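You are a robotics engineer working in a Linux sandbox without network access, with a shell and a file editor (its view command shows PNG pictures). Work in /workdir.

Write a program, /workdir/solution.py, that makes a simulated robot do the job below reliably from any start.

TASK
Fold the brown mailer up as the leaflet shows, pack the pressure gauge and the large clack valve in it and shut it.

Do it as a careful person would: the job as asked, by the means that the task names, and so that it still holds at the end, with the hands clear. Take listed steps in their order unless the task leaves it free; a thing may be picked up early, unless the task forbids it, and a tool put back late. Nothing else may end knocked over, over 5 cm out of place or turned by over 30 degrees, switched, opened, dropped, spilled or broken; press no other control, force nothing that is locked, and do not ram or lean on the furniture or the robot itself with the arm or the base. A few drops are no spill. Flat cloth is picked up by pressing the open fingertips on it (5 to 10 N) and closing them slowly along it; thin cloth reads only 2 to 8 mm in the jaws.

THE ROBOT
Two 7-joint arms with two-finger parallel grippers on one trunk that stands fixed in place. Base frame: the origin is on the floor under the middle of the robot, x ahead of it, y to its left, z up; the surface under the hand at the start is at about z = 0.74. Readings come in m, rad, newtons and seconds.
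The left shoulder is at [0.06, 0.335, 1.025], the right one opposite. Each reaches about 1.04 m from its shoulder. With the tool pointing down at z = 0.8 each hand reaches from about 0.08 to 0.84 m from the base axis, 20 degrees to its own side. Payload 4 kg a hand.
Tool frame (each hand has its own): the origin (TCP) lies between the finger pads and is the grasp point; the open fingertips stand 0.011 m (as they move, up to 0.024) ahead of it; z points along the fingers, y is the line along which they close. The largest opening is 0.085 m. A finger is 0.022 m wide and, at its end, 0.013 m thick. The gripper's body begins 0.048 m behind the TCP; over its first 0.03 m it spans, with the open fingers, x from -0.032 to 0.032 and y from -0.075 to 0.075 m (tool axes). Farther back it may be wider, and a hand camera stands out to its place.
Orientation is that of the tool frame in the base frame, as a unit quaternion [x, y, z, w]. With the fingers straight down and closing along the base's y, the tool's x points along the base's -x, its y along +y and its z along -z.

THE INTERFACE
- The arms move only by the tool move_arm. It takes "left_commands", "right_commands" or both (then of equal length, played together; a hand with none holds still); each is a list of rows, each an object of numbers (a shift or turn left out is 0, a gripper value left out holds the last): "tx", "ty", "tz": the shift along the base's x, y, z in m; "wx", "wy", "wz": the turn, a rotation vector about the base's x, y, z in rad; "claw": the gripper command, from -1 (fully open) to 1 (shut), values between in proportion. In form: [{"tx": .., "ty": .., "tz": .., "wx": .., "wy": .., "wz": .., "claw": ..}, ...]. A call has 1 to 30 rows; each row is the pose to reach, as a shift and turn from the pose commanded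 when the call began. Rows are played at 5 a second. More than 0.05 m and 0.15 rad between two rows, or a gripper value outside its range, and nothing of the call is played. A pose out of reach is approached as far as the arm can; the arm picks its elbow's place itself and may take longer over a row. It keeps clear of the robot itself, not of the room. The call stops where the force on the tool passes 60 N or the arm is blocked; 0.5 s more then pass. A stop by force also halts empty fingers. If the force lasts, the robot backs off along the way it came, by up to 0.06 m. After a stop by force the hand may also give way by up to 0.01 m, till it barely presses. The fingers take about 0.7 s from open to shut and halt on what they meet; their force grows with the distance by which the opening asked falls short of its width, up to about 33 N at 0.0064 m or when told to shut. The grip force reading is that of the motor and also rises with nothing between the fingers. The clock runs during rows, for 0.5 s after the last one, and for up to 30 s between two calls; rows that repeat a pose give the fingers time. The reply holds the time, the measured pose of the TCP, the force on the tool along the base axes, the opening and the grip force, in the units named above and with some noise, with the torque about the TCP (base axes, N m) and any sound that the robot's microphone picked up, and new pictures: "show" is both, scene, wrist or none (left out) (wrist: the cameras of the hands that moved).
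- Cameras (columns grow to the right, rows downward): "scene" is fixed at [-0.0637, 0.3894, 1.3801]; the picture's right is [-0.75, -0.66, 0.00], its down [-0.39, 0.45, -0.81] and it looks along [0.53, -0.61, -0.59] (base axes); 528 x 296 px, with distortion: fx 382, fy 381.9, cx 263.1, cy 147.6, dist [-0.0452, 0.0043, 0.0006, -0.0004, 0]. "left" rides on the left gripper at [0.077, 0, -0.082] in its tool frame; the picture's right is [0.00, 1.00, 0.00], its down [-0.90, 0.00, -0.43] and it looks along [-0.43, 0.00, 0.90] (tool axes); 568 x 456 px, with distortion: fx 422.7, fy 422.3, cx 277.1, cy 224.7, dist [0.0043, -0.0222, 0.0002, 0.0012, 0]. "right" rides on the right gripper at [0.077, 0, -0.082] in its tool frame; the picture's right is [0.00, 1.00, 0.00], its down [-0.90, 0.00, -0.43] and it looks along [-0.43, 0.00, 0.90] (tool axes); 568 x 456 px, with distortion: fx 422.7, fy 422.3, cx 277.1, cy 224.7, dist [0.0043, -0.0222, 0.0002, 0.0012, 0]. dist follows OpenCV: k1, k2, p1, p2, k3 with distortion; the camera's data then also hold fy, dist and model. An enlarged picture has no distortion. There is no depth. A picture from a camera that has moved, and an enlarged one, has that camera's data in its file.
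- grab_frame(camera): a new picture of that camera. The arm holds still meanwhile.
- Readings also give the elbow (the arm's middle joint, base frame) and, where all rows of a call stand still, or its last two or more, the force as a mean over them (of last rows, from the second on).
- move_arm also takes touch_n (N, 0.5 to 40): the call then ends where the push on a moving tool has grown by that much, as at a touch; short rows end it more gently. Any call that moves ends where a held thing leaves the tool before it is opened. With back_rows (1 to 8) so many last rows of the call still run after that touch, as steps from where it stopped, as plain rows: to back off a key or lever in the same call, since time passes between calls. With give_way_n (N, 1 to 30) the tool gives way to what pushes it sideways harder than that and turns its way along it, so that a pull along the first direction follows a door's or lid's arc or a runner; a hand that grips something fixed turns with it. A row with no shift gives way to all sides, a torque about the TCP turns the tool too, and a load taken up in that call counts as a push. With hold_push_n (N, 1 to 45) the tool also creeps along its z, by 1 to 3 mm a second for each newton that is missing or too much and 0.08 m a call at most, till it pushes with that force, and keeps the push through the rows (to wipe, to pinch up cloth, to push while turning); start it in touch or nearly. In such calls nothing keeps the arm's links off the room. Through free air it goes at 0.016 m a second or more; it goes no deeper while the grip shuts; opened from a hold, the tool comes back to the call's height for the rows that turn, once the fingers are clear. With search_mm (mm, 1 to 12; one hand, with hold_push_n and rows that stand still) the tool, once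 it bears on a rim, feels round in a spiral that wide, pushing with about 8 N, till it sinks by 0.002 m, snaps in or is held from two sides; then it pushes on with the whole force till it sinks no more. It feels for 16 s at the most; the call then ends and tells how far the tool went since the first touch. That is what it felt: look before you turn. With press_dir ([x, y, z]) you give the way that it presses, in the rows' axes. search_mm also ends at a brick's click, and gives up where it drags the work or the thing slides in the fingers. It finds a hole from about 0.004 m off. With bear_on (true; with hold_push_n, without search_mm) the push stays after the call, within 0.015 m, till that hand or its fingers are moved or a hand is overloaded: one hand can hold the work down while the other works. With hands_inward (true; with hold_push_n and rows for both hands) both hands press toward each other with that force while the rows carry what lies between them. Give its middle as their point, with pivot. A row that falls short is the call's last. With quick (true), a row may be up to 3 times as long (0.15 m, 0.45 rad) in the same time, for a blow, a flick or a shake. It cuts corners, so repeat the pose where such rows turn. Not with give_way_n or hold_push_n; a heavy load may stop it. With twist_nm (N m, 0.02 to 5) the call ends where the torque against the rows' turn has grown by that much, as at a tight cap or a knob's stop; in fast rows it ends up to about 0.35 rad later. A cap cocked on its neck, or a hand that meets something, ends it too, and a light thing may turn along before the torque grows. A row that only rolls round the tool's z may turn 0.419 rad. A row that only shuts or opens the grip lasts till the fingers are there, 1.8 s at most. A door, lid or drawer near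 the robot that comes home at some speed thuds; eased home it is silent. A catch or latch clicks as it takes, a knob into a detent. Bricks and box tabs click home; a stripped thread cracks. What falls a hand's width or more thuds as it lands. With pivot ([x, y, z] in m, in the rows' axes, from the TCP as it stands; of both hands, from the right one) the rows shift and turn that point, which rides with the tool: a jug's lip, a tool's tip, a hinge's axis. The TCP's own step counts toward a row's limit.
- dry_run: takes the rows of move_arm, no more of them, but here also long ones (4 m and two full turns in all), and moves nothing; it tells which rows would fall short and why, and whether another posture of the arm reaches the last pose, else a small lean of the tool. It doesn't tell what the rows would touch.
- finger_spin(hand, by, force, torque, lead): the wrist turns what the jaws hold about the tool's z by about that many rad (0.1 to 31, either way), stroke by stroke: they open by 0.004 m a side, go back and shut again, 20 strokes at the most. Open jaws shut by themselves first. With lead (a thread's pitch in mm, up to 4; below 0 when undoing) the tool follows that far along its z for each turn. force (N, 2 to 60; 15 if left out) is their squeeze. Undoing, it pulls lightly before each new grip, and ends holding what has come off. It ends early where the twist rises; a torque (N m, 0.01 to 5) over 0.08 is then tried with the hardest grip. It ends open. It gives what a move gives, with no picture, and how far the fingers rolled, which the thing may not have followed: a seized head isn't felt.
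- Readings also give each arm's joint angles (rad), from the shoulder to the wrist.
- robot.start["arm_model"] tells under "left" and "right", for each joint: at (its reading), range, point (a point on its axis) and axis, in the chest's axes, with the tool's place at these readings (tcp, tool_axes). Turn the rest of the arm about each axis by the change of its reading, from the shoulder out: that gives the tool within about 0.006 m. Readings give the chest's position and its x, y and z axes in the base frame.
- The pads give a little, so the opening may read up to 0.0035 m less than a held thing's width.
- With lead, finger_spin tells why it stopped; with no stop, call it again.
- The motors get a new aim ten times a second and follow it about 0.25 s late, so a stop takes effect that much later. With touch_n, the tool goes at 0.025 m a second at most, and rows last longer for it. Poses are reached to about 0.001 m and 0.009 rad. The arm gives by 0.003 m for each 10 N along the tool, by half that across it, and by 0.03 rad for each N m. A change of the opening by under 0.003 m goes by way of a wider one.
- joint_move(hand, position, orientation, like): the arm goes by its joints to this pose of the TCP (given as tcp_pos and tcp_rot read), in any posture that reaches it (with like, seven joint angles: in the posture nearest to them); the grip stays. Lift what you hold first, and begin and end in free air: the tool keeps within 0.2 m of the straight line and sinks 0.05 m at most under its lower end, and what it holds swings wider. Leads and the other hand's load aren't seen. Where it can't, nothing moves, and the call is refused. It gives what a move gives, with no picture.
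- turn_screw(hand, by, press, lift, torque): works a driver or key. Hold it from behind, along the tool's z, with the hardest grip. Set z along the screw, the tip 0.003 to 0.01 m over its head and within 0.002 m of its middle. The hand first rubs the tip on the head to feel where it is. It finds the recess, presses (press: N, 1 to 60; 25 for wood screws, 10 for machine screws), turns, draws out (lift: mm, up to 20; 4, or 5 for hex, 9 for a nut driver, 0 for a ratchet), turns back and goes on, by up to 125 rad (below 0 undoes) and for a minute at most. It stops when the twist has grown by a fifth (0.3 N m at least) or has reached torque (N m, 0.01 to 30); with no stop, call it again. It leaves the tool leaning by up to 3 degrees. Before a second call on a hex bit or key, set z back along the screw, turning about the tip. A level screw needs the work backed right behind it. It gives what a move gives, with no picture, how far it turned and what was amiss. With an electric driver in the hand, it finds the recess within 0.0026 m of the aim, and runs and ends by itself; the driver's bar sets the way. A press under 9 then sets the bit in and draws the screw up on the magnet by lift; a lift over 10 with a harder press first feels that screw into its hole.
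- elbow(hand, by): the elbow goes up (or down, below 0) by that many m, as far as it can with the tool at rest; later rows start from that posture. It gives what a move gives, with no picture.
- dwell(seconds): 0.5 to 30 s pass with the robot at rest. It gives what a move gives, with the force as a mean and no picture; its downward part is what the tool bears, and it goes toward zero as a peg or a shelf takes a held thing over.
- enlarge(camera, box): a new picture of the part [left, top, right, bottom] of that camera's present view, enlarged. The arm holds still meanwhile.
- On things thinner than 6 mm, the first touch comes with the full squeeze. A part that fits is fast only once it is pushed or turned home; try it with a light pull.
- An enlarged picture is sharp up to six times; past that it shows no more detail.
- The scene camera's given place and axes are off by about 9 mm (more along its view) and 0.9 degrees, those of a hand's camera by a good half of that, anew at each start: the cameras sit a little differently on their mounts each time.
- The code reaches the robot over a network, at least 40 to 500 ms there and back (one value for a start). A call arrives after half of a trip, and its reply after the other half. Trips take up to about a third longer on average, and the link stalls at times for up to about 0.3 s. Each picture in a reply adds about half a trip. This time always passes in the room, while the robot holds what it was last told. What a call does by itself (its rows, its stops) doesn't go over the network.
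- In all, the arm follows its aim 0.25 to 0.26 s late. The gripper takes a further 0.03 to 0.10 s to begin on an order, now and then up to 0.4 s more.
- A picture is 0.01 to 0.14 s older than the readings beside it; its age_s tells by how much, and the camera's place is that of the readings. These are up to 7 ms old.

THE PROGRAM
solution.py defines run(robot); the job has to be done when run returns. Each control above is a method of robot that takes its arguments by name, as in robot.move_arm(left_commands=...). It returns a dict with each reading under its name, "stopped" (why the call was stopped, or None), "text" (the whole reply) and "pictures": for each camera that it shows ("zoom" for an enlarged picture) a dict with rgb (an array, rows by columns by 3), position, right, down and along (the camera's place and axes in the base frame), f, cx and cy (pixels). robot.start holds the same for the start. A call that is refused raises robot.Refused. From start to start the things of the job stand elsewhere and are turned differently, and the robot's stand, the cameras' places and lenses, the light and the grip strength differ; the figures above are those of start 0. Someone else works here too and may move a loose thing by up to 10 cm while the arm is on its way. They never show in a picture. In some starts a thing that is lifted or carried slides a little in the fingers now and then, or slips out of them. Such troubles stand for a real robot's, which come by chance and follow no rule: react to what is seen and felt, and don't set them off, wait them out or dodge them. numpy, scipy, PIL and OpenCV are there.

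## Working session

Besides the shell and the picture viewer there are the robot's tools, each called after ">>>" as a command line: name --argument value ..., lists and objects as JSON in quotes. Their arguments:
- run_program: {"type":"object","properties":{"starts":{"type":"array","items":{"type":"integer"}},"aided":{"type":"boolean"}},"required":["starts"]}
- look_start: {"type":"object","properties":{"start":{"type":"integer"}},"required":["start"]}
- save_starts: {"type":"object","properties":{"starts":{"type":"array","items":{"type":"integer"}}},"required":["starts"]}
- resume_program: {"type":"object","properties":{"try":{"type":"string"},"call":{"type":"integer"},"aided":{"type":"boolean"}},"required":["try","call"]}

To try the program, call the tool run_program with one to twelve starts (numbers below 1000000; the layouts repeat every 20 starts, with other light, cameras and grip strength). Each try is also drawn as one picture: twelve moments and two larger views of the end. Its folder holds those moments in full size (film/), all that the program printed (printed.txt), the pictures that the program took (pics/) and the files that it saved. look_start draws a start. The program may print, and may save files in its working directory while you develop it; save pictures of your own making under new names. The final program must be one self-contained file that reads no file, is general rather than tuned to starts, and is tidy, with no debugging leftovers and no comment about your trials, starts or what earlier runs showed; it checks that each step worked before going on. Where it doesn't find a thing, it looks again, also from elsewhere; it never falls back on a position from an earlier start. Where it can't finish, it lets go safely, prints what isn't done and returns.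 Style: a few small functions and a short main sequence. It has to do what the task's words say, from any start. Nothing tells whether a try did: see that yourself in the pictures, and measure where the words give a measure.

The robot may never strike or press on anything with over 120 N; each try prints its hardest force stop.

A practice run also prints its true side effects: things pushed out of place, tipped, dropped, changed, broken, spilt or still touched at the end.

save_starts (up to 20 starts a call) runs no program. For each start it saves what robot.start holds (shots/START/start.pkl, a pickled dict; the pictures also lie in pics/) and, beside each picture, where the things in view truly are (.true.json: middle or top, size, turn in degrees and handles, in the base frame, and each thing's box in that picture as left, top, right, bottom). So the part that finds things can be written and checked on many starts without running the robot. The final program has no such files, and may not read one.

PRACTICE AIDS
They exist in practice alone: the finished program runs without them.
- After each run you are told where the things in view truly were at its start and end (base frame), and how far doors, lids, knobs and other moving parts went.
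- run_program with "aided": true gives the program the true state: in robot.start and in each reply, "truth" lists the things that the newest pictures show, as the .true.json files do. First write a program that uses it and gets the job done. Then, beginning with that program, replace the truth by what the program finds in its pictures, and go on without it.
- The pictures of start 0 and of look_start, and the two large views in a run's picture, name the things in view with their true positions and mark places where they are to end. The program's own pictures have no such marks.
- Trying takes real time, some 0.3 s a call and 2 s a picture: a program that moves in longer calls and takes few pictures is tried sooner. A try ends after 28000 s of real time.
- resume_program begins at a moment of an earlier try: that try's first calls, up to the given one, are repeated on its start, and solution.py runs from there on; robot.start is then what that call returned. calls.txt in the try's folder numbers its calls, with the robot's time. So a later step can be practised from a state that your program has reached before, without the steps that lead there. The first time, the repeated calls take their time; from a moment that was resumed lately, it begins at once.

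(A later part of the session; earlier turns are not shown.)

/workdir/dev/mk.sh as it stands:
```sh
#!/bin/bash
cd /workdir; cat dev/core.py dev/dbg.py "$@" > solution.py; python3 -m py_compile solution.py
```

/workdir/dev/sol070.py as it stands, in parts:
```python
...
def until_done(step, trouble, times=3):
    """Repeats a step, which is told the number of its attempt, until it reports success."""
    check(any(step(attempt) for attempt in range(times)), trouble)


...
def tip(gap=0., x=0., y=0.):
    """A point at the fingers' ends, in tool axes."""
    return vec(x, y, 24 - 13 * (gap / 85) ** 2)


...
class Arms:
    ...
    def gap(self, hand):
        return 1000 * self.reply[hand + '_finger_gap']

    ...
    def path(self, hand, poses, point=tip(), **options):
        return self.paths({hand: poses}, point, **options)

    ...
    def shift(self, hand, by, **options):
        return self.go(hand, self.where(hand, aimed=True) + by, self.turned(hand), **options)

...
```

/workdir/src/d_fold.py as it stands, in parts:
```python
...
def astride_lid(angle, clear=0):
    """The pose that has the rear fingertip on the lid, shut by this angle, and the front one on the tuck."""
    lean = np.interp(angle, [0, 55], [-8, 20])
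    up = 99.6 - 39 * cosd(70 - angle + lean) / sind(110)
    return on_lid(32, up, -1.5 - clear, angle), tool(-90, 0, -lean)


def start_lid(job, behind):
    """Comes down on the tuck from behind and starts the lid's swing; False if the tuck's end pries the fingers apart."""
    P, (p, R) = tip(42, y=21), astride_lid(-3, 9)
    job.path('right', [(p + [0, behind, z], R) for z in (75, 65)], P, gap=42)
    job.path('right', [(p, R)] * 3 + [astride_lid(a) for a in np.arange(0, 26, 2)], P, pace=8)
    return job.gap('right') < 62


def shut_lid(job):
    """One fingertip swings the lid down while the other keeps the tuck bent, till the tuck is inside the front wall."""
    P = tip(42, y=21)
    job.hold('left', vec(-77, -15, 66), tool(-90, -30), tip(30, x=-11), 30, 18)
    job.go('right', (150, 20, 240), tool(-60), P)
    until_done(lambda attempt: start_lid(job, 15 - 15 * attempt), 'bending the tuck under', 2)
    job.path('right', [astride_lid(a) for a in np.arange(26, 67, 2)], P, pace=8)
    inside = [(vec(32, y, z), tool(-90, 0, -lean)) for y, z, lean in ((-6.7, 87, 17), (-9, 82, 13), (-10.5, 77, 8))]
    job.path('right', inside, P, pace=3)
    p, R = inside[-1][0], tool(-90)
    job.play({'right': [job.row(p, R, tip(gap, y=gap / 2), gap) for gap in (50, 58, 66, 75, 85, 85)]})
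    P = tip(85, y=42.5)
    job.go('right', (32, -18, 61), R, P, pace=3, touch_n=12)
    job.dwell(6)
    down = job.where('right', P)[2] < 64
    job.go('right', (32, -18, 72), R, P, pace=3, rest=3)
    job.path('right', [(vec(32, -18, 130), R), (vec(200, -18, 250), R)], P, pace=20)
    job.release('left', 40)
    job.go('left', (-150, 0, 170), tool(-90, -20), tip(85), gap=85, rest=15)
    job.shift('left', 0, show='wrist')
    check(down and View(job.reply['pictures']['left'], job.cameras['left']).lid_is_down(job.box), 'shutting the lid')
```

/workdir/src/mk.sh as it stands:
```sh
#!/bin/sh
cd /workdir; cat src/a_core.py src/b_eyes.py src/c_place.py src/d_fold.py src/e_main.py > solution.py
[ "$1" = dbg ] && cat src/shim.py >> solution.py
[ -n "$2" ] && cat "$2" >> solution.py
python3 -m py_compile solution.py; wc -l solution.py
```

>>> run_program --starts '[72,75,76,77]' --aided true

```text
start 72: the program ran to its end; ended at 858 s after 370 calls; force stops 0; side effects: none; picture: runs/072_start72/film.png
truly, at the start (base frame, m): brown mailer middle [0.452, -0.174, 0.741], turned -1.0 degrees; pressure gauge middle [0.456, 0.136, 0.748], turned 130.0 degrees; brown mailer inside top [0.452, -0.17, 0.743], turned -1.0 degrees; large clack valve middle [0.314, 0.161, 0.749], turned -113.0 degrees; whistle bowl middle [0.477, 0.295, 0.799], turned -90.0 degrees; brown mailer tuck flap middle [0.458, 0.065, 0.741], turned to -0.0 degrees (shut 90.0, open 0.0); whistle disc middle [0.409, 0.293, 0.758], turned -90.0 degrees; whistle bell middle [0.483, 0.365, 0.773], turned -90.0 degrees; brown mailer right front ear middle [0.553, -0.257, 0.741], turned to -0.0 degrees (shut 90.0, open 0.0); copper washer middle [0.413, 0.35, 0.759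], turned -90.0 degrees; brown mailer front wall middle [0.45, -0.256, 0.741], turned to 0.0 degrees (shut 90.0, open 0.0); brown mailer right lid wing middle [0.55, -0.014, 0.741], turned to 0.0 degrees (shut 90.0, open 0.0); brown mailer lid middle [0.456, -0.012, 0.741], turned to -0.0 degrees (shut 90.0, open 0.0); brown mailer right outer wall middle [0.566, -0.177, 0.741], turned to -0.0 degrees (shut 90.0, open 0.0); spacer sleeve middle [0.483, 0.43, 0.771], turned -90.0 degrees; brown mailer right wall top middle [0.6, -0.177, 0.741], turned to -0.0 degrees (shut 90.0, open 0.0)
truly, at the end (base frame, m): brown mailer middle [0.387, -0.135, 0.741], turned -90.0 degrees; brown mailer left wall top middle [0.386, -0.055, 0.803], turned to 85.6 degrees (shut 90.0, open 0.0); brown mailer left lid wing middle [0.387, -0.063, 0.779], turned to 89.3 degrees (shut 90.0, open 0.0); brown mailer left outer wall middle [0.386, -0.051, 0.772], turned to 89.6 degrees (shut 90.0, open 0.0); brown mailer left inner wall middle [0.386, -0.059, 0.773], turned to 93.7 degrees (shut 90.0, open 0.0); brown mailer left front ear middle [0.355, -0.055, 0.772], turned to 89.4 degrees (shut 90.0, open 0.0); brown mailer lid middle [0.387, -0.135, 0.801], turned to 90.2 degrees (shut 90.0, open 0.0); brown mailer tuck flap middle [0.337, -0.135, 0.773], turned to 89.2 degrees (shut 90.0, open 0.0); brown mailer front wall middle [0.333, -0.135, 0.772], turned to 86.0 degrees (shut 90.0, open 0.0); brown mailer back wall middle [0.437, -0.135, 0.772], turned to 91.3 degrees (shut 90.0, open 0.0); brown mailer right wall top middle [0.387, -0.215, 0.803], turned to 88.7 degrees (shut 90.0, open 0.0); brown mailer right front ear middle [0.356, -0.215, 0.772], turned to 89.4 degrees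 (shut 90.0, open 0.0); brown mailer right outer wall middle [0.387, -0.219, 0.772], turned to 89.5 degrees (shut 90.0, open 0.0); brown mailer right inner wall middle [0.387, -0.211, 0.773], turned to 90.6 degrees (shut 90.0, open 0.0); whistle disc middle [0.409, 0.293, 0.758], turned -90.0 degrees; whistle bowl middle [0.477, 0.295, 0.799], turned -90.0 degrees
truly, parts that move: brown mailer tuck flap turns from 90 (shut) to 0 (open) degrees: -0 at the start, -0 to 119.5 on the way, 89.2 at the end; brown mailer right front ear turns from 90 (shut) to 0 (open) degrees: -0 at the start, -27.2 to 152.4 on the way, 89.4 at the end; brown mailer front wall turns from 90 (shut) to 0 (open) degrees: 0 at the start, -0.5 to 146.2 on the way, 86 at the end; brown mailer right lid wing turns from 90 (shut) to 0 (open) degrees: 0 at the start, 0 to 158.3 on the way, 91.5 at the end; brown mailer lid turns from 90 (shut) to 0 (open) degrees: -0 at the start, -1.4 to 90.3 on the way, 90.2 at the end; brown mailer right outer wall turns from 90 (shut) to 0 (open) degrees: -0 at the start, -0.1 to 90.4 on the way, 89.5 at the end; brown mailer right wall top turns from 90 (shut) to 0 (open) degrees: -0 at the start, -1.4 to 97.9 on the way, 88.7 at the end; brown mailer right inner wall turns from 90 (shut) to 0 (open) degrees: -0 at the start, -0 to 98.8 on the way, 90.6 at the end
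The mailer is folded, packed and shut.

start 75: the program ran to its end; ended at 860 s after 345 calls; force stops 0; side effects: none; picture: runs/072_start75/film.png
truly, at the start (base frame, m): brown mailer middle [0.47, -0.014, 0.741], turned -147.0 degrees; pressure gauge middle [0.364, 0.203, 0.748], turned -159.0 degrees; brown mailer inside top [0.472, -0.018, 0.743], turned -147.0 degrees; large clack valve middle [0.505, 0.201, 0.749], turned -108.0 degrees; whistle bowl middle [0.477, 0.345, 0.799], turned -90.0 degrees; whistle disc middle [0.409, 0.343, 0.758], turned -90.0 degrees; whistle bell middle [0.483, 0.415, 0.773], turned -90.0 degrees; copper washer middle [0.413, 0.4, 0.759], turned -90.0 degrees; brown mailer left front ear middle [0.512, 0.109, 0.741], turned to -0.0 degrees (shut 90.0, open 0.0); valve bonnet middle [0.413, 0.465, 0.768], turned -90.0 degrees; brown mailer front wall middle [0.426, 0.054, 0.741], turned to 0.0 degrees (shut 90.0, open 0.0); brown mailer right back ear middle [0.428, -0.138, 0.741], turned to 0.0 degrees (shut 90.0, open 0.0); brown mailer left wall top middle [0.594, 0.066, 0.741], turned to -0.0 degrees (shut 90.0, open 0.0); brown mailer left inner wall middle [0.622, 0.084, 0.741], turned to -0.0 degrees (shut 90.0, open 0.0); brown mailer back wall middle [0.515, -0.083, 0.741], turned to -0.0 degrees (shut 90.0, open 0.0); brown mailer left outer wall middle [0.566, 0.048, 0.741], turned to -0.0 degrees (shut 90.0, open 0.0)
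truly, at the end (base frame, m): brown mailer middle [0.403, -0.129, 0.741], turned -90.0 degrees; brown mailer left wall top middle [0.403, -0.049, 0.803], turned to 84.8 degrees (shut 90.0, open 0.0); brown mailer left lid wing middle [0.403, -0.058, 0.779], turned to 92.3 degrees (shut 90.0, open 0.0); brown mailer left outer wall middle [0.403, -0.046, 0.772], turned to 89.6 degrees (shut 90.0, open 0.0); brown mailer left inner wall middle [0.403, -0.053, 0.773], turned to 94.5 degrees (shut 90.0, open 0.0); brown mailer left front ear middle [0.371, -0.049, 0.772], turned to 89.4 degrees (shut 90.0, open 0.0); brown mailer lid middle [0.403, -0.129, 0.802], turned to 89.8 degrees (shut 90.0, open 0.0); brown mailer tuck flap middle [0.353, -0.129, 0.774], turned to 89.5 degrees (shut 90.0, open 0.0); brown mailer front wall middle [0.349, -0.129, 0.772], turned to 85.4 degrees (shut 90.0, open 0.0); brown mailer back wall middle [0.453, -0.129, 0.772], turned to 91.3 degrees (shut 90.0, open 0.0); brown mailer right wall top middle [0.403, -0.21, 0.803], turned to 87.7 degrees (shut 90.0, open 0.0); brown mailer right front ear middle [0.371, -0.209, 0.772], turned to 89.4 degrees (shut 90.0, open 0.0); brown mailer right outer wall middle [0.403, -0.213, 0.772], turned to 89.5 degrees (shut 90.0, open 0.0); brown mailer right inner wall middle [0.403, -0.206, 0.773], turned to 91.6 degrees (shut 90.0, open 0.0); green t-shirt middle [0.407, -0.609, 0.773]; mailer leaflet middle [0.782, -0.138, 0.873], turned -89.0 degrees
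truly, parts that move: brown mailer left front ear turns from 90 (shut) to 0 (open) degrees: -0 at the start, -28.3 to 148.4 on the way, 89.4 at the end; brown mailer front wall turns from 90 (shut) to 0 (open) degrees: 0 at the start, -0.1 to 147.2 on the way, 85.4 at the end; brown mailer right back ear turns from 90 (shut) to 0 (open) degrees: 0 at the start, -27.6 to 147.1 on the way, 89.4 at the end; brown mailer left wall top turns from 90 (shut) to 0 (open) degrees: -0 at the start, -1.5 to 96 on the way, 84.8 at the end; brown mailer left inner wall turns from 90 (shut) to 0 (open) degrees: -0 at the start, -0 to 106.5 on the way, 94.5 at the end; brown mailer back wall turns from 90 (shut) to 0 (open) degrees: -0 at the start, -0.1 to 147.8 on the way, 91.3 at the end; brown mailer left outer wall turns from 90 (shut) to 0 (open) degrees: -0 at the start, -0.6 to 90.4 on the way, 89.6 at the end; brown mailer right outer wall turns from 90 (shut) to 0 (open) degrees: -0 at the start, -0.1 to 90.4 on the way, 89.5 at the end
The mailer is folded, packed and shut.

start 76: the program ran to its end; ended at 856 s after 351 calls; force stops 0; side effects: none; picture: runs/072_start76/film.png
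truly, at the start (base frame, m): brown mailer middle [0.507, 0.086, 0.741], turned -159.0 degrees; pressure gauge middle [0.309, 0.223, 0.748], turned -138.0 degrees; brown mailer inside top [0.509, 0.082, 0.743], turned -159.0 degrees; large clack valve middle [0.415, 0.283, 0.749], turned -162.0 degrees; whistle bowl middle [0.527, 0.445, 0.799], turned -90.0 degrees; whistle bell middle [0.533, 0.515, 0.773], turned -90.0 degrees; whistle disc middle [0.459, 0.443, 0.758], turned -90.0 degrees; brown mailer right inner wall middle [0.339, 0.021, 0.741], turned to -0.0 degrees (shut 90.0, open 0.0); copper washer middle [0.463, 0.5, 0.759], turned -90.0 degrees; brown mailer right wall top middle [0.369, 0.032, 0.741], turned to -0.0 degrees (shut 90.0, open 0.0); brown mailer right back ear middle [0.441, -0.026, 0.741], turned to 0.0 degrees (shut 90.0, open 0.0); brown mailer right outer wall middle [0.401, 0.045, 0.741], turned to -0.0 degrees (shut 90.0, open 0.0); valve bonnet middle [0.463, 0.565, 0.768], turned -90.0 degrees; brown mailer right lid wing middle [0.478, -0.1, 0.741], turned to 0.0 degrees (shut 90.0, open 0.0); spacer sleeve middle [0.533, 0.58, 0.771], turned -90.0 degrees; brown mailer right front ear middle [0.383, 0.124, 0.741], turned to -0.0 degrees (shut 90.0, open 0.0)
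truly, at the end (base frame, m): brown mailer middle [0.43, -0.13, 0.741], turned -92.0 degrees; brown mailer left wall top middle [0.434, -0.05, 0.803], turned to 85.4 degrees (shut 90.0, open 0.0); brown mailer left lid wing middle [0.434, -0.059, 0.779], turned to 91.7 degrees (shut 90.0, open 0.0); brown mailer left outer wall middle [0.434, -0.046, 0.772], turned to 89.6 degrees (shut 90.0, open 0.0); brown mailer left inner wall middle [0.434, -0.053, 0.773], turned to 93.9 degrees (shut 90.0, open 0.0); brown mailer left front ear middle [0.403, -0.048, 0.772], turned to 89.4 degrees (shut 90.0, open 0.0); brown mailer lid middle [0.431, -0.13, 0.801], turned to 90.1 degrees (shut 90.0, open 0.0); brown mailer tuck flap middle [0.381, -0.128, 0.773], turned to 89.3 degrees (shut 90.0, open 0.0); brown mailer front wall middle [0.377, -0.128, 0.772], turned to 85.7 degrees (shut 90.0, open 0.0); brown mailer back wall middle [0.481, -0.132, 0.772], turned to 91.3 degrees (shut 90.0, open 0.0); brown mailer right wall top middle [0.427, -0.21, 0.803], turned to 86.4 degrees (shut 90.0, open 0.0); brown mailer right front ear middle [0.396, -0.209, 0.772], turned to 89.4 degrees (shut 90.0, open 0.0); brown mailer right lid wing middle [0.428, -0.201, 0.779], turned to 91.0 degrees (shut 90.0, open 0.0); brown mailer right outer wall middle [0.427, -0.213, 0.772], turned to 89.5 degrees (shut 90.0, open 0.0); brown mailer right inner wall middle [0.427, -0.206, 0.773], turned to 92.9 degrees (shut 90.0, open 0.0); green t-shirt middle [0.457, -0.509, 0.773]
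truly, parts that move: brown mailer right inner wall turns from 90 (shut) to 0 (open) degrees: -0 at the start, -0 to 108.9 on the way, 92.9 at the end; brown mailer right wall top turns from 90 (shut) to 0 (open) degrees: -0 at the start, -0.9 to 97.5 on the way, 86.4 at the end; brown mailer right back ear turns from 90 (shut) to 0 (open) degrees: 0 at the start, -27.8 to 152.5 on the way, 89.4 at the end; brown mailer right outer wall turns from 90 (shut) to 0 (open) degrees: -0 at the start, -0 to 90.4 on the way, 89.5 at the end; brown mailer right lid wing turns from 90 (shut) to 0 (open) degrees: 0 at the start, 0 to 157.8 on the way, 91 at the end; brown mailer right front ear turns from 90 (shut) to 0 (open) degrees: -0 at the start, -28.9 to 148.6 on the way, 89.4 at the end; brown mailer back wall turns from 90 (shut) to 0 (open) degrees: -0 at the start, -0.3 to 147.9 on the way, 91.3 at the end; brown mailer lid turns from 90 (shut) to 0 (open) degrees: -0 at the start, -1.4 to 90.2 on the way, 90.1 at the end
The mailer is folded, packed and shut.

start 77: the program ran to its end; ended at 969 s after 368 calls; force stops 0; side effects: none; picture: runs/072_start77/film.png
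truly, at the start (base frame, m): brown mailer middle [0.461, -0.058, 0.741], turned 178.0 degrees; pressure gauge middle [0.38, 0.209, 0.748], turned -45.0 degrees; brown mailer inside top [0.461, -0.062, 0.743], turned 178.0 degrees; large clack valve middle [0.545, 0.113, 0.749], turned 165.0 degrees; brown mailer left back ear middle [0.561, -0.142, 0.741], turned to 0.0 degrees (shut 90.0, open 0.0); brown mailer left lid wing middle [0.55, -0.224, 0.741], turned to 0.0 degrees (shut 90.0, open 0.0); brown mailer back wall middle [0.459, -0.141, 0.741], turned to -0.0 degrees (shut 90.0, open 0.0); brown mailer lid middle [0.456, -0.221, 0.741], turned to -0.0 degrees (shut 90.0, open 0.0); brown mailer left outer wall middle [0.575, -0.062, 0.741], turned to -0.0 degrees (shut 90.0, open 0.0); brown mailer tuck flap middle [0.453, -0.297, 0.741], turned to -0.0 degrees (shut 90.0, open 0.0); brown mailer left wall top middle [0.609, -0.063, 0.741], turned to -0.0 degrees (shut 90.0, open 0.0); brown mailer right lid wing middle [0.362, -0.218, 0.741], turned to 0.0 degrees (shut 90.0, open 0.0); brown mailer right back ear middle [0.356, -0.136, 0.741], turned to 0.0 degrees (shut 90.0, open 0.0); brown mailer left inner wall middle [0.642, -0.065, 0.741], turned to -0.0 degrees (shut 90.0, open 0.0); brown mailer left front ear middle [0.566, 0.019, 0.741], turned to -0.0 degrees (shut 90.0, open 0.0); brown mailer front wall middle [0.464, 0.023, 0.741], turned to 0.0 degrees (shut 90.0, open 0.0)
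truly, at the end (base frame, m): brown mailer middle [0.43, -0.125, 0.741], turned -93.0 degrees; pressure gauge middle [0.414, -0.157, 0.751], turned -84.0 degrees; large clack valve middle [0.425, -0.099, 0.752], turned 175.0 degrees; brown mailer left lid wing middle [0.431, -0.053, 0.815], turned to 92.2 degrees (shut 90.0, open 0.0); brown mailer left wall top middle [0.435, -0.045, 0.803], turned to 85.2 degrees (shut 90.0, open 0.0); brown mailer tuck flap middle [0.375, -0.121, 0.856], turned to 52.5 degrees (shut 90.0, open 0.0); brown mailer lid middle [0.441, -0.125, 0.833], turned to 51.2 degrees (shut 90.0, open 0.0); brown mailer right lid wing middle [0.423, -0.197, 0.815], turned to 88.9 degrees (shut 90.0, open 0.0); brown mailer right wall top middle [0.426, -0.205, 0.803], turned to 88.4 degrees (shut 90.0, open 0.0); brown mailer left outer wall middle [0.435, -0.041, 0.772], turned to 89.6 degrees (shut 90.0, open 0.0); brown mailer left front ear middle [0.404, -0.043, 0.772], turned to 89.4 degrees (shut 90.0, open 0.0); brown mailer right front ear middle [0.395, -0.203, 0.772], turned to 89.4 degrees (shut 90.0, open 0.0); brown mailer right outer wall middle [0.425, -0.208, 0.772], turned to 89.5 degrees (shut 90.0, open 0.0); brown mailer right inner wall middle [0.426, -0.201, 0.773], turned to 91.0 degrees (shut 90.0, open 0.0); brown mailer back wall middle [0.481, -0.128, 0.772], turned to 91.3 degrees (shut 90.0, open 0.0); brown mailer front wall middle [0.377, -0.121, 0.772], turned to 86.1 degrees (shut 90.0, open 0.0)
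truly, parts that move: brown mailer left back ear turns from 90 (shut) to 0 (open) degrees: 0 at the start, -27.2 to 152.6 on the way, 89.5 at the end; brown mailer left lid wing turns from 90 (shut) to 0 (open) degrees: 0 at the start, 0 to 172 on the way, 92.2 at the end; brown mailer back wall turns from 90 (shut) to 0 (open) degrees: -0 at the start, -0.1 to 147.7 on the way, 91.3 at the end; brown mailer lid turns from 90 (shut) to 0 (open) degrees: -0 at the start, -1.3 to 84.2 on the way, 51.2 at the end; brown mailer left outer wall turns from 90 (shut) to 0 (open) degrees: -0 at the start, -0.5 to 90.4 on the way, 89.6 at the end; brown mailer tuck flap turns from 90 (shut) to 0 (open) degrees: -0 at the start, -0 to 116.6 on the way, 52.5 at the end; brown mailer left wall top turns from 90 (shut) to 0 (open) degrees: -0 at the start, -1.2 to 97.9 on the way, 85.2 at the end; brown mailer right lid wing turns from 90 (shut) to 0 (open) degrees: 0 at the start, -0.1 to 153.1 on the way, 88.9 at the end
Trouble: shutting the lid. Not done: shut the mailer
```

```bash
cd /workdir; cat runs/072_start72/probe.txt; for s in 75 76 77; do echo == $s; grep -v -E 'fine|rest' runs/072_start$s/probe.txt; done; python3 dev/log.py 072_start77 'shut_lid:[0-9]*$' "B L T"
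```

```text
  rest front 53.6,214.8 g42.2 gf0 f-0,-1,1 B=86.4 L=-1.1 T=55.7 
    fine front 53.4,210.2 g42.2 gf0 f-1,-1,0 B=86.4 L=-1.1 T=55.6 
    fine front 53.0,207.0 g42.2 gf0 f0,-1,0 B=86.4 L=-1.1 T=55.6 
    fine front 52.8,202.3 g42.2 gf0 f0,-0,-1 B=86.4 L=-1.1 T=55.6 
    fine front 52.3,198.0 g42.2 gf0 f1,0,-0 B=86.4 L=-1.1 T=55.6 
    fine front 51.5,193.6 g42.2 gf0 f-0,1,-0 B=86.4 L=-1.1 T=55.6 
    fine front 51.3,189.4 g42.2 gf0 f0,0,1 B=86.4 L=-1.1 T=55.6 
    fine front 49.4,185.1 g42.2 gf0 f-1,-1,-1 B=86.4 L=-1.1 T=55.6 
    fine front 48.3,180.9 g42.2 gf0 f1,0,1 B=86.4 L=0.7 T=55.6 
    fine front 47.2,176.2 g42.2 gf1 f-0,1,0 B=86.4 L=1.8 T=60.8 
    fine front 45.0,172.2 g42.2 gf0 f0,-0,1 B=86.4 L=2.2 T=69.8 
    fine front 44.0,168.4 g42.6 gf1 f1,0,3 B=86.4 L=2.2 T=79.3 
    fine front 42.3,164.6 g42.6 gf1 f1,-1,5 B=86.4 L=2.7 T=89.3 
    fine front 39.3,161.4 g42.6 gf2 f1,-1,6 B=86.4 L=4.6 T=98.3 
    fine front 36.4,158.5 g42.6 gf2 f1,-0,6 B=86.4 L=6.5 T=104.5 
    fine front 32.9,155.5 g42.9 gf2 f2,-1,6 B=86.4 L=9.0 T=112.4 
    fine front 29.7,152.4 g42.9 gf2 f1,-1,7 B=86.4 L=11.5 T=119.5 
NEW dy 0 front -3.7,139.6 g42.1 gf1 f-0,-1,3 B=89.9 L=11.7 T=110.0 
  rest front 45.7,214.4 g42.1 gf0 f0,0,-0 B=89.3 L=-1.0 T=62.4 
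NEW dy -9 front -3.1,139.7 g42.1 gf0 f1,0,2 B=91.3 L=12.3 T=111.1 
  rest front 49.1,214.9 g42.1 gf0 f-1,-0,1 B=89.6 L=-1.1 T=63.0 
NEW dy -5 front -1.9,138.5 g42.1 gf0 f-0,-0,3 B=90.8 L=11.3 T=113.2 
  rest front 59.8,213.9 g42.1 gf0 f0,-1,0 B=89.2 L=-1.2 T=64.4 
NEW dy 5 front -1.5,139.0 g42.4 gf0 f-1,-0,1 B=90.0 L=10.1 T=112.5 
  rest front 64.3,214.7 g42.2 gf0 f-0,1,-0 B=89.0 L=-1.3 T=67.3 
NEW dy 9 front -3.0,138.9 g42.7 gf0 f1,1,2 B=90.2 L=10.6 T=111.7 
  rest front 44.8,214.9 g42.2 gf0 f0,0,0 B=89.7 L=-1.4 T=69.2 
OLD dy 0 front -2.4,140.0 g42.6 gf1 f-1,-0,2 B=90.3 L=10.2 T=111.0 
  rest front 41.4,214.5 g42.0 gf0 f-0,-0,1 B=90.0 L=-1.4 T=69.3 
OLD dy -3 front -2.2,139.4 g42.6 gf1 f-1,1,2 B=90.4 L=9.9 T=111.9 
  rest front 47.7,213.7 g42.0 gf0 f-1,0,-0 B=90.3 L=-1.0 T=69.3 
OLD dy 3 front -2.5,139.0 g42.7 gf1 f-1,1,1 B=90.7 L=9.5 T=112.5 
  rest front 39.4,215.4 g42.0 gf0 f-0,-0,0 B=90.2 L=-1.4 T=70.1 
    fine front 38.6,210.6 g42.0 gf0 f1,-1,-0 B=90.2 L=-1.4 T=70.1 
    fine front 37.7,206.0 g42.0 gf0 f1,0,0 B=90.2 L=-1.4 T=70.1 
    fine front 35.9,201.3 g42.0 gf0 f1,1,-0 B=90.2 L=-1.4 T=70.1 
    fine front 34.7,196.8 g42.0 gf0 f1,-0,1 B=90.2 L=-1.4 T=70.1 
    fine front 34.7,192.2 g42.0 gf0 f0,-0,0 B=90.2 L=-1.4 T=70.1 
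    fine front 33.8,188.0 g42.0 gf0 f-0,-0,1 B=90.2 L=-1.4 T=70.1 
    fine front 32.5,183.4 g42.0 gf0 f-1,1,-0 B=90.2 L=-1.4 T=70.1 
    fine front 31.1,178.5 g42.0 gf0 f1,1,-0 B=90.2 L=-1.4 T=70.1 
    fine front 29.7,174.1 g42.0 gf0 f1,0,1 B=90.2 L=-0.2 T=71.9 
    fine front 28.3,169.7 g42.0 gf0 f-0,0,2 B=90.2 L=0.2 T=78.9 
    fine front 27.8,165.0 g42.0 gf0 f-0,0,1 B=90.2 L=0.3 T=87.9 
    fine front 26.4,160.5 g42.0 gf0 f-1,-1,2 B=90.2 L=1.1 T=97.0 
    fine front 24.8,156.7 g42.0 gf1 f1,-1,3 B=90.2 L=2.5 T=104.3 
    fine front 24.2,152.3 g42.2 gf2 f-0,-1,4 B=90.2 L=3.4 T=113.5 
OLD dy -5 front -3.0,140.4 g41.9 gf0 f-0,0,2 B=91.3 L=9.4 T=110.1 
  rest front 36.6,214.7 g41.9 gf0 f1,-0,-1 B=90.6 L=-1.4 T=70.1 
OLD dy -8 front -1.5,139.6 g41.9 gf1 f-0,-1,2 B=91.3 L=9.1 T=112.1 
  rest front 54.3,213.6 g41.9 gf0 f1,0,0 B=89.6 L=-1.3 T=70.1 
NEW dy 0 front -16.7,127.5 g43.3 gf3 f-1,1,2 L=20.2 T=111.4 
== 75
NEW dy 0 front -2.6,139.6 g42.5 gf1 f1,0,2 B=89.3 L=11.2 T=111.5 
NEW dy -9 front -3.2,139.0 g41.9 gf1 f-1,0,1 B=89.9 L=11.1 T=111.4 
NEW dy -5 front -3.3,138.8 g42.5 gf1 f-2,-0,2 B=90.2 L=10.5 T=111.9 
NEW dy 5 front -0.6,137.7 g42.2 gf1 f-1,1,0 B=90.0 L=9.1 T=114.8 
NEW dy 9 front -3.2,140.4 g46.7 gf1 f-0,-0,4 B=90.8 L=11.9 T=94.9 
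OLD dy 0 front -2.7,139.3 g42.1 gf0 f0,1,1 B=91.0 L=9.0 T=112.3 
OLD dy -3 front -2.3,139.8 g42.6 gf0 f-0,0,2 B=90.6 L=9.3 T=111.9 
OLD dy 3 front -2.7,139.1 g42.2 gf1 f-0,0,0 B=90.8 L=9.1 T=112.3 
OLD dy -5 front -3.6,140.8 g42.2 gf1 f-0,-0,2 B=91.1 L=9.5 T=110.2 
OLD dy -8 front -2.2,138.7 g42.2 gf1 f1,0,3 B=90.7 L=9.4 T=112.9 
NEW dy 0 front -16.4,127.3 g42.6 gf2 f-2,1,1 L=20.0 T=112.3 
== 76
NEW dy 0 front -2.7,139.5 g42.3 gf0 f1,-0,2 B=88.9 L=12.0 T=111.3 
NEW dy -9 front -2.1,139.8 g42.3 gf0 f0,1,2 B=91.3 L=12.8 T=112.9 
NEW dy -5 front -1.3,139.3 g42.3 gf0 f-1,0,2 B=90.1 L=10.2 T=113.1 
NEW dy 5 front -2.5,139.5 g42.8 gf1 f-0,-0,2 B=89.3 L=10.7 T=111.6 
NEW dy 9 front -2.9,139.0 g42.9 gf1 f-0,1,1 B=89.8 L=9.9 T=112.3 
OLD dy 0 front -3.1,139.9 g42.8 gf1 f2,0,1 B=89.6 L=10.7 T=110.8 
OLD dy -3 front -3.1,139.5 g43.0 gf0 f-1,0,3 B=89.9 L=10.2 T=111.6 
OLD dy 3 front -2.2,139.3 g42.8 gf1 f0,0,3 B=89.8 L=9.7 T=112.2 
OLD dy -5 front -2.7,141.4 g42.3 gf0 f-1,1,2 B=90.4 L=9.5 T=109.9 
OLD dy -8 front -2.2,139.5 g42.3 gf1 f-1,-0,1 B=90.1 L=9.7 T=111.9 
NEW dy 0 front -16.1,127.3 g39.8 gf2 f2,1,3 L=21.3 T=113.4 
== 77
NEW dy 0 front -2.7,139.6 g42.1 gf0 f-0,-0,2 B=89.9 L=11.0 T=111.2 
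NEW dy -9 front -2.1,139.2 g42.0 gf0 f-1,-1,2 B=90.8 L=11.5 T=113.0 
NEW dy -5 front -2.1,140.4 g42.2 gf0 f0,1,3 B=91.1 L=10.9 T=111.6 
NEW dy 5 front -2.7,138.3 g42.6 gf2 f-2,-0,1 B=90.0 L=10.3 T=112.9 
NEW dy 9 front -5.1,143.2 g43.1 gf4 f1,-4,8 B=89.4 L=33.7 T=102.7 
OLD dy 0 front -2.3,140.6 g42.2 gf0 f0,-0,1 B=86.2 L=43.3 T=68.7 
OLD dy -3 front -3.6,141.0 g42.9 gf2 f0,-1,3 B=83.2 L=46.2 T=67.3 
OLD dy 3 front -3.4,139.2 g42.3 gf0 f-1,-0,2 B=85.4 L=45.6 T=68.5 
OLD dy -5 front -4.5,140.6 g42.4 gf1 f2,-0,3 B=83.2 L=46.3 T=67.5 
OLD dy -8 front -4.4,140.5 g42.9 gf2 f1,-5,4 B=83.2 L=42.7 T=87.3 
NEW dy 0 front -16.3,126.5 g42.0 gf0 f-0,1,0 L=50.6 T=67.1 
280 t774 shut_lid:1043 R 160,1,250.0 g84.8 f-1,0,0 | L=-1 B=86 T=54
354 t934 shut_lid:1045 R 32,-21,82.3 g42.0 f0,-1,5 | L=84 T=43 box2,1,-0.0
355 t937 shut_lid:1047 R 32,-31,74.8 g43.4 f0,0,2 | L=83 T=50 box2,1,-0.0
356 t939 shut_lid:1049 R 32,-53,76.9 g85.2 f0,-1,2 | T=54 L=76 box2,1,-0.0
359 t950 shut_lid:1054 R 32,-62,71.2 g85.2 f0,-1,2 | T=51 L=83 box2,1,0.0
360 t953 shut_lid:1055 R 201,-61,249.1 g85.2 f0,0,-1 | L=51 T=52 B=91 box2,1,-0.0
363 t960 shut_lid:1057 L -151,-1,170.5 g85.1 f0,0,0 | T=52 L=51 B=91 box2,1,-0.0
364 t962 shut_lid:1058 L -151,-1,170.5 g85.1 f0,0,0 | T=52 L=51 B=91 box2,1,-0.0
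```

```bash
cd /workdir; python3 - <<'E'
p='src/d_fold.py'; s=open(p).read()
old=s[s.index('def start_lid'):s.index('def shut_lid')]
new='''def start_lid(job, behind):
    """Bends the tuck under, near its crease, and starts the lid's swing; False if its end wedges between the fingers."""
    P, (p, R) = tip(42, y=21), astride_lid(-3, 9)
    job.path('right', [(p + [0, behind, z], R) for z in (80, 65)], P, gap=42)
    down = [(p + [0, behind * share, z], R) for share, z in ((0.88, 40), (0.52, 13), (0, 0), (0, 0))]
    job.path('right', down + [astride_lid(a) for a in np.arange(0, 14, 2)], P, pace=8)
    if job.gap('right') < 48:
        return True
    job.shift('right', 0, gap=75, rest=2)
    job.shift('right', [0, 25, 90], pace=12)
    return False


'''
s=s.replace(old,new)
s=s.replace("until_done(lambda attempt: start_lid(job, 15 - 15 * attempt), 'bending the tuck under', 2)","until_done(lambda attempt: start_lid(job, 25 + 4 * attempt), 'bending the tuck under')")
s=s.replace("np.arange(26, 67, 2)","np.arange(14, 67, 2)")
open(p,'w').write(s)
E
src/mk.sh dbg
```

```text
1146 solution.py
```

>>> run_program --starts '[78,79,80,81,82,83,84,85,86,88,89,92]' --aided true

```text
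start 78: the program ran to its end; ended at 865 s after 326 calls; force stops 1, the hardest at 60 N; side effects: none; picture: runs/073_start78/film.png
truly, at the start (base frame, m): brown mailer middle [0.506, -0.248, 0.741], turned 6.0 degrees; pressure gauge middle [0.479, 0.139, 0.748], turned -64.0 degrees; brown mailer inside top [0.506, -0.244, 0.743], turned 6.0 degrees; large clack valve middle [0.556, 0.101, 0.749], turned -138.0 degrees; brown mailer front wall middle [0.515, -0.33, 0.741], turned to 0.0 degrees (shut 90.0, open 0.0); brown mailer right front ear middle [0.617, -0.318, 0.741], turned to -0.0 degrees (shut 90.0, open 0.0); brown mailer right outer wall middle [0.62, -0.237, 0.741], turned to -0.0 degrees (shut 90.0, open 0.0); brown mailer left front ear middle [0.413, -0.339, 0.741], turned to -0.0 degrees (shut 90.0, open 0.0); brown mailer right wall top middle [0.653, -0.233, 0.741], turned to -0.0 degrees (shut 90.0, open 0.0); brown mailer left outer wall middle [0.393, -0.26, 0.741], turned to -0.0 degrees (shut 90.0, open 0.0); brown mailer back wall middle [0.498, -0.167, 0.741], turned to -0.0 degrees (shut 90.0, open 0.0); brown mailer right inner wall middle [0.686, -0.23, 0.741], turned to -0.0 degrees (shut 90.0, open 0.0); brown mailer right back ear middle [0.6, -0.158, 0.741], turned to 0.0 degrees (shut 90.0, open 0.0); brown mailer left wall top middle [0.359, -0.264, 0.741], turned to -0.0 degrees (shut 90.0, open 0.0); brown mailer tuck flap middle [0.482, -0.011, 0.741], turned to -0.0 degrees (shut 90.0, open 0.0); brown mailer left back ear middle [0.396, -0.179, 0.741], turned to 0.0 degrees (shut 90.0, open 0.0)
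truly, at the end (base frame, m): brown mailer left wall top middle [0.422, -0.043, 0.803], turned to 86.2 degrees (shut 90.0, open 0.0); brown mailer left outer wall middle [0.422, -0.04, 0.772], turned to 89.5 degrees (shut 90.0, open 0.0); brown mailer left lid wing middle [0.426, -0.054, 0.779], turned to 97.2 degrees (shut 90.0, open 0.0); brown mailer left inner wall middle [0.423, -0.047, 0.773], turned to 93.1 degrees (shut 90.0, open 0.0); brown mailer left front ear middle [0.391, -0.047, 0.772], turned to 89.4 degrees (shut 90.0, open 0.0); brown mailer lid middle [0.433, -0.123, 0.801], turned to 91.1 degrees (shut 90.0, open 0.0); brown mailer tuck flap middle [0.384, -0.129, 0.774], turned to 88.1 degrees (shut 90.0, open 0.0); brown mailer back wall middle [0.483, -0.117, 0.772], turned to 90.1 degrees (shut 90.0, open 0.0); brown mailer front wall middle [0.378, -0.129, 0.772], turned to 85.5 degrees (shut 90.0, open 0.0); brown mailer right wall top middle [0.441, -0.203, 0.803], turned to 87.3 degrees (shut 90.0, open 0.0); brown mailer right front ear middle [0.41, -0.206, 0.772], turned to 89.4 degrees (shut 90.0, open 0.0); brown mailer right outer wall middle [0.441, -0.206, 0.772], turned to 89.5 degrees (shut 90.0, open 0.0); brown mailer right inner wall middle [0.441, -0.199, 0.773], turned to 92.0 degrees (shut 90.0, open 0.0); whistle disc middle [0.459, 0.243, 0.758], turned -90.0 degrees; whistle bowl middle [0.527, 0.245, 0.799], turned -90.0 degrees; whistle bell middle [0.533, 0.315, 0.773], turned -90.0 degrees
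truly, parts that move: brown mailer front wall turns from 90 (shut) to 0 (open) degrees: 0 at the start, -0.1 to 146.9 on the way, 85.5 at the end; brown mailer right front ear turns from 90 (shut) to 0 (open) degrees: -0 at the start, -27.9 to 148.7 on the way, 89.4 at the end; brown mailer right outer wall turns from 90 (shut) to 0 (open) degrees: -0 at the start, -0.1 to 90.4 on the way, 89.5 at the end; brown mailer left front ear turns from 90 (shut) to 0 (open) degrees: -0 at the start, -27.9 to 150.5 on the way, 89.4 at the end; brown mailer right wall top turns from 90 (shut) to 0 (open) degrees: -0 at the start, -1 to 97.6 on the way, 87.3 at the end; brown mailer left outer wall turns from 90 (shut) to 0 (open) degrees: -0 at the start, -1.1 to 90.4 on the way, 89.5 at the end; brown mailer back wall turns from 90 (shut) to 0 (open) degrees: -0 at the start, -0.1 to 146.8 on the way, 90.1 at the end; brown mailer right inner wall turns from 90 (shut) to 0 (open) degrees: -0 at the start, -0 to 109.8 on the way, 92 at the end
The mailer is folded, packed and shut.

start 79: the program ran to its end; ended at 707 s after 278 calls; force stops 0; side effects: none; picture: runs/073_start79/film.png
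truly, at the start (base frame, m): brown mailer middle [0.379, -0.126, 0.741], turned -103.0 degrees; pressure gauge middle [0.533, 0.272, 0.748], turned -160.0 degrees; brown mailer inside top [0.383, -0.127, 0.743], turned -103.0 degrees; large clack valve middle [0.506, 0.15, 0.749], turned 0.0 degrees; whistle bowl middle [0.527, 0.395, 0.799], turned -90.0 degrees; brown mailer lid middle [0.537, -0.164, 0.741], turned to -0.0 degrees (shut 90.0, open 0.0); brown mailer right lid wing middle [0.515, -0.256, 0.741], turned to 0.0 degrees (shut 90.0, open 0.0); brown mailer back wall middle [0.459, -0.145, 0.741], turned to -0.0 degrees (shut 90.0, open 0.0); brown mailer right back ear middle [0.434, -0.245, 0.741], turned to 0.0 degrees (shut 90.0, open 0.0); whistle disc middle [0.459, 0.393, 0.758], turned -90.0 degrees; brown mailer tuck flap middle [0.612, -0.182, 0.741], turned to -0.0 degrees (shut 90.0, open 0.0); brown mailer left inner wall middle [0.421, 0.05, 0.741], turned to -0.0 degrees (shut 90.0, open 0.0); brown mailer left lid wing middle [0.559, -0.072, 0.741], turned to 0.0 degrees (shut 90.0, open 0.0); brown mailer left back ear middle [0.481, -0.045, 0.741], turned to 0.0 degrees (shut 90.0, open 0.0); brown mailer right outer wall middle [0.353, -0.237, 0.741], turned to -0.0 degrees (shut 90.0, open 0.0); brown mailer left wall top middle [0.414, 0.018, 0.741], turned to -0.0 degrees (shut 90.0, open 0.0)
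truly, at the end (base frame, m): brown mailer middle [0.423, -0.127, 0.741], turned -92.0 degrees; brown mailer left wall top middle [0.425, -0.047, 0.803], turned to 84.7 degrees (shut 90.0, open 0.0); brown mailer left outer wall middle [0.425, -0.043, 0.772], turned to 89.6 degrees (shut 90.0, open 0.0); brown mailer left lid wing middle [0.426, -0.055, 0.778], turned to 89.3 degrees (shut 90.0, open 0.0); brown mailer left inner wall middle [0.425, -0.05, 0.773], turned to 94.6 degrees (shut 90.0, open 0.0); brown mailer left front ear middle [0.394, -0.046, 0.772], turned to 89.4 degrees (shut 90.0, open 0.0); brown mailer lid middle [0.423, -0.127, 0.8], turned to 91.2 degrees (shut 90.0, open 0.0); brown mailer tuck flap middle [0.374, -0.126, 0.771], turned to 88.3 degrees (shut 90.0, open 0.0); brown mailer back wall middle [0.474, -0.128, 0.772], turned to 91.3 degrees (shut 90.0, open 0.0); brown mailer front wall middle [0.369, -0.125, 0.772], turned to 85.8 degrees (shut 90.0, open 0.0); brown mailer right wall top middle [0.421, -0.207, 0.802], turned to 90.7 degrees (shut 90.0, open 0.0); brown mailer right front ear middle [0.389, -0.206, 0.772], turned to 89.4 degrees (shut 90.0, open 0.0); brown mailer right outer wall middle [0.421, -0.21, 0.772], turned to 89.5 degrees (shut 90.0, open 0.0); brown mailer right lid wing middle [0.422, -0.199, 0.778], turned to 89.2 degrees (shut 90.0, open 0.0); brown mailer right inner wall middle [0.421, -0.203, 0.773], turned to 88.6 degrees (shut 90.0, open 0.0); green t-shirt middle [0.457, -0.559, 0.773]
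truly, parts that move: brown mailer lid turns from 90 (shut) to 0 (open) degrees: -0 at the start, -0.8 to 91.2 on the way, 91.2 at the end; brown mailer right lid wing turns from 90 (shut) to 0 (open) degrees: 0 at the start, -0.1 to 153.7 on the way, 89.2 at the end; brown mailer back wall turns from 90 (shut) to 0 (open) degrees: -0 at the start, -0 to 147.8 on the way, 91.3 at the end; brown mailer right back ear turns from 90 (shut) to 0 (open) degrees: 0 at the start, -27.6 to 152.5 on the way, 89.4 at the end; brown mailer tuck flap turns from 90 (shut) to 0 (open) degrees: -0 at the start, -0 to 111 on the way, 88.3 at the end; brown mailer left inner wall turns from 90 (shut) to 0 (open) degrees: -0 at the start, -0 to 99.9 on the way, 94.6 at the end; brown mailer left lid wing turns from 90 (shut) to 0 (open) degrees: 0 at the start, 0 to 172 on the way, 89.3 at the end; brown mailer left back ear turns from 90 (shut) to 0 (open) degrees: 0 at the start, -27.6 to 150.3 on the way, 89.5 at the end
The mailer is folded, packed and shut.

start 80: the program ran to its end; ended at 725 s after 290 calls; force stops 0; side effects: none; picture: runs/073_start80/film.png
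truly, at the start (base frame, m): brown mailer middle [0.367, -0.15, 0.741], turned -93.0 degrees; pressure gauge middle [0.497, 0.061, 0.748], turned 55.0 degrees; brown mailer inside top [0.371, -0.15, 0.743], turned -93.0 degrees; large clack valve middle [0.482, 0.149, 0.749], turned -31.0 degrees; brown mailer right back ear middle [0.442, -0.257, 0.741], turned to 0.0 degrees (shut 90.0, open 0.0); brown mailer right lid wing middle [0.524, -0.253, 0.741], turned to 0.0 degrees (shut 90.0, open 0.0); brown mailer right wall top middle [0.359, -0.297, 0.741], turned to -0.0 degrees (shut 90.0, open 0.0); brown mailer right outer wall middle [0.361, -0.263, 0.741], turned to -0.0 degrees (shut 90.0, open 0.0); brown mailer right inner wall middle [0.357, -0.33, 0.741], turned to -0.0 degrees (shut 90.0, open 0.0); brown mailer back wall middle [0.449, -0.154, 0.741], turned to -0.0 degrees (shut 90.0, open 0.0); brown mailer lid middle [0.53, -0.159, 0.741], turned to -0.0 degrees (shut 90.0, open 0.0); brown mailer right front ear middle [0.281, -0.247, 0.741], turned to -0.0 degrees (shut 90.0, open 0.0); brown mailer tuck flap middle [0.606, -0.163, 0.741], turned to -0.0 degrees (shut 90.0, open 0.0); brown mailer left inner wall middle [0.378, 0.031, 0.741], turned to -0.0 degrees (shut 90.0, open 0.0); brown mailer left wall top middle [0.376, -0.002, 0.741], turned to -0.0 degrees (shut 90.0, open 0.0); brown mailer front wall middle [0.286, -0.145, 0.741], turned to 0.0 degrees (shut 90.0, open 0.0)
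truly, at the end (base frame, m): brown mailer middle [0.386, -0.128, 0.741], turned -89.0 degrees; brown mailer left wall top middle [0.385, -0.047, 0.803], turned to 88.0 degrees (shut 90.0, open 0.0); brown mailer left lid wing middle [0.386, -0.057, 0.779], turned to 92.2 degrees (shut 90.0, open 0.0); brown mailer left outer wall middle [0.385, -0.044, 0.772], turned to 89.5 degrees (shut 90.0, open 0.0); brown mailer left inner wall middle [0.385, -0.051, 0.773], turned to 91.3 degrees (shut 90.0, open 0.0); brown mailer left front ear middle [0.353, -0.048, 0.772], turned to 89.4 degrees (shut 90.0, open 0.0); brown mailer lid middle [0.386, -0.128, 0.801], turned to 90.1 degrees (shut 90.0, open 0.0); brown mailer tuck flap middle [0.337, -0.129, 0.773], turned to 89.3 degrees (shut 90.0, open 0.0); brown mailer back wall middle [0.437, -0.127, 0.772], turned to 91.3 degrees (shut 90.0, open 0.0); brown mailer front wall middle [0.332, -0.129, 0.772], turned to 85.7 degrees (shut 90.0, open 0.0); brown mailer right wall top middle [0.387, -0.208, 0.802], turned to 90.7 degrees (shut 90.0, open 0.0); brown mailer right front ear middle [0.356, -0.208, 0.772], turned to 89.4 degrees (shut 90.0, open 0.0); brown mailer right outer wall middle [0.387, -0.211, 0.772], turned to 89.5 degrees (shut 90.0, open 0.0); brown mailer right inner wall middle [0.387, -0.204, 0.773], turned to 88.6 degrees (shut 90.0, open 0.0); green t-shirt middle [0.407, -0.609, 0.773]; mailer leaflet middle [0.773, -0.135, 0.873], turned -90.0 degrees
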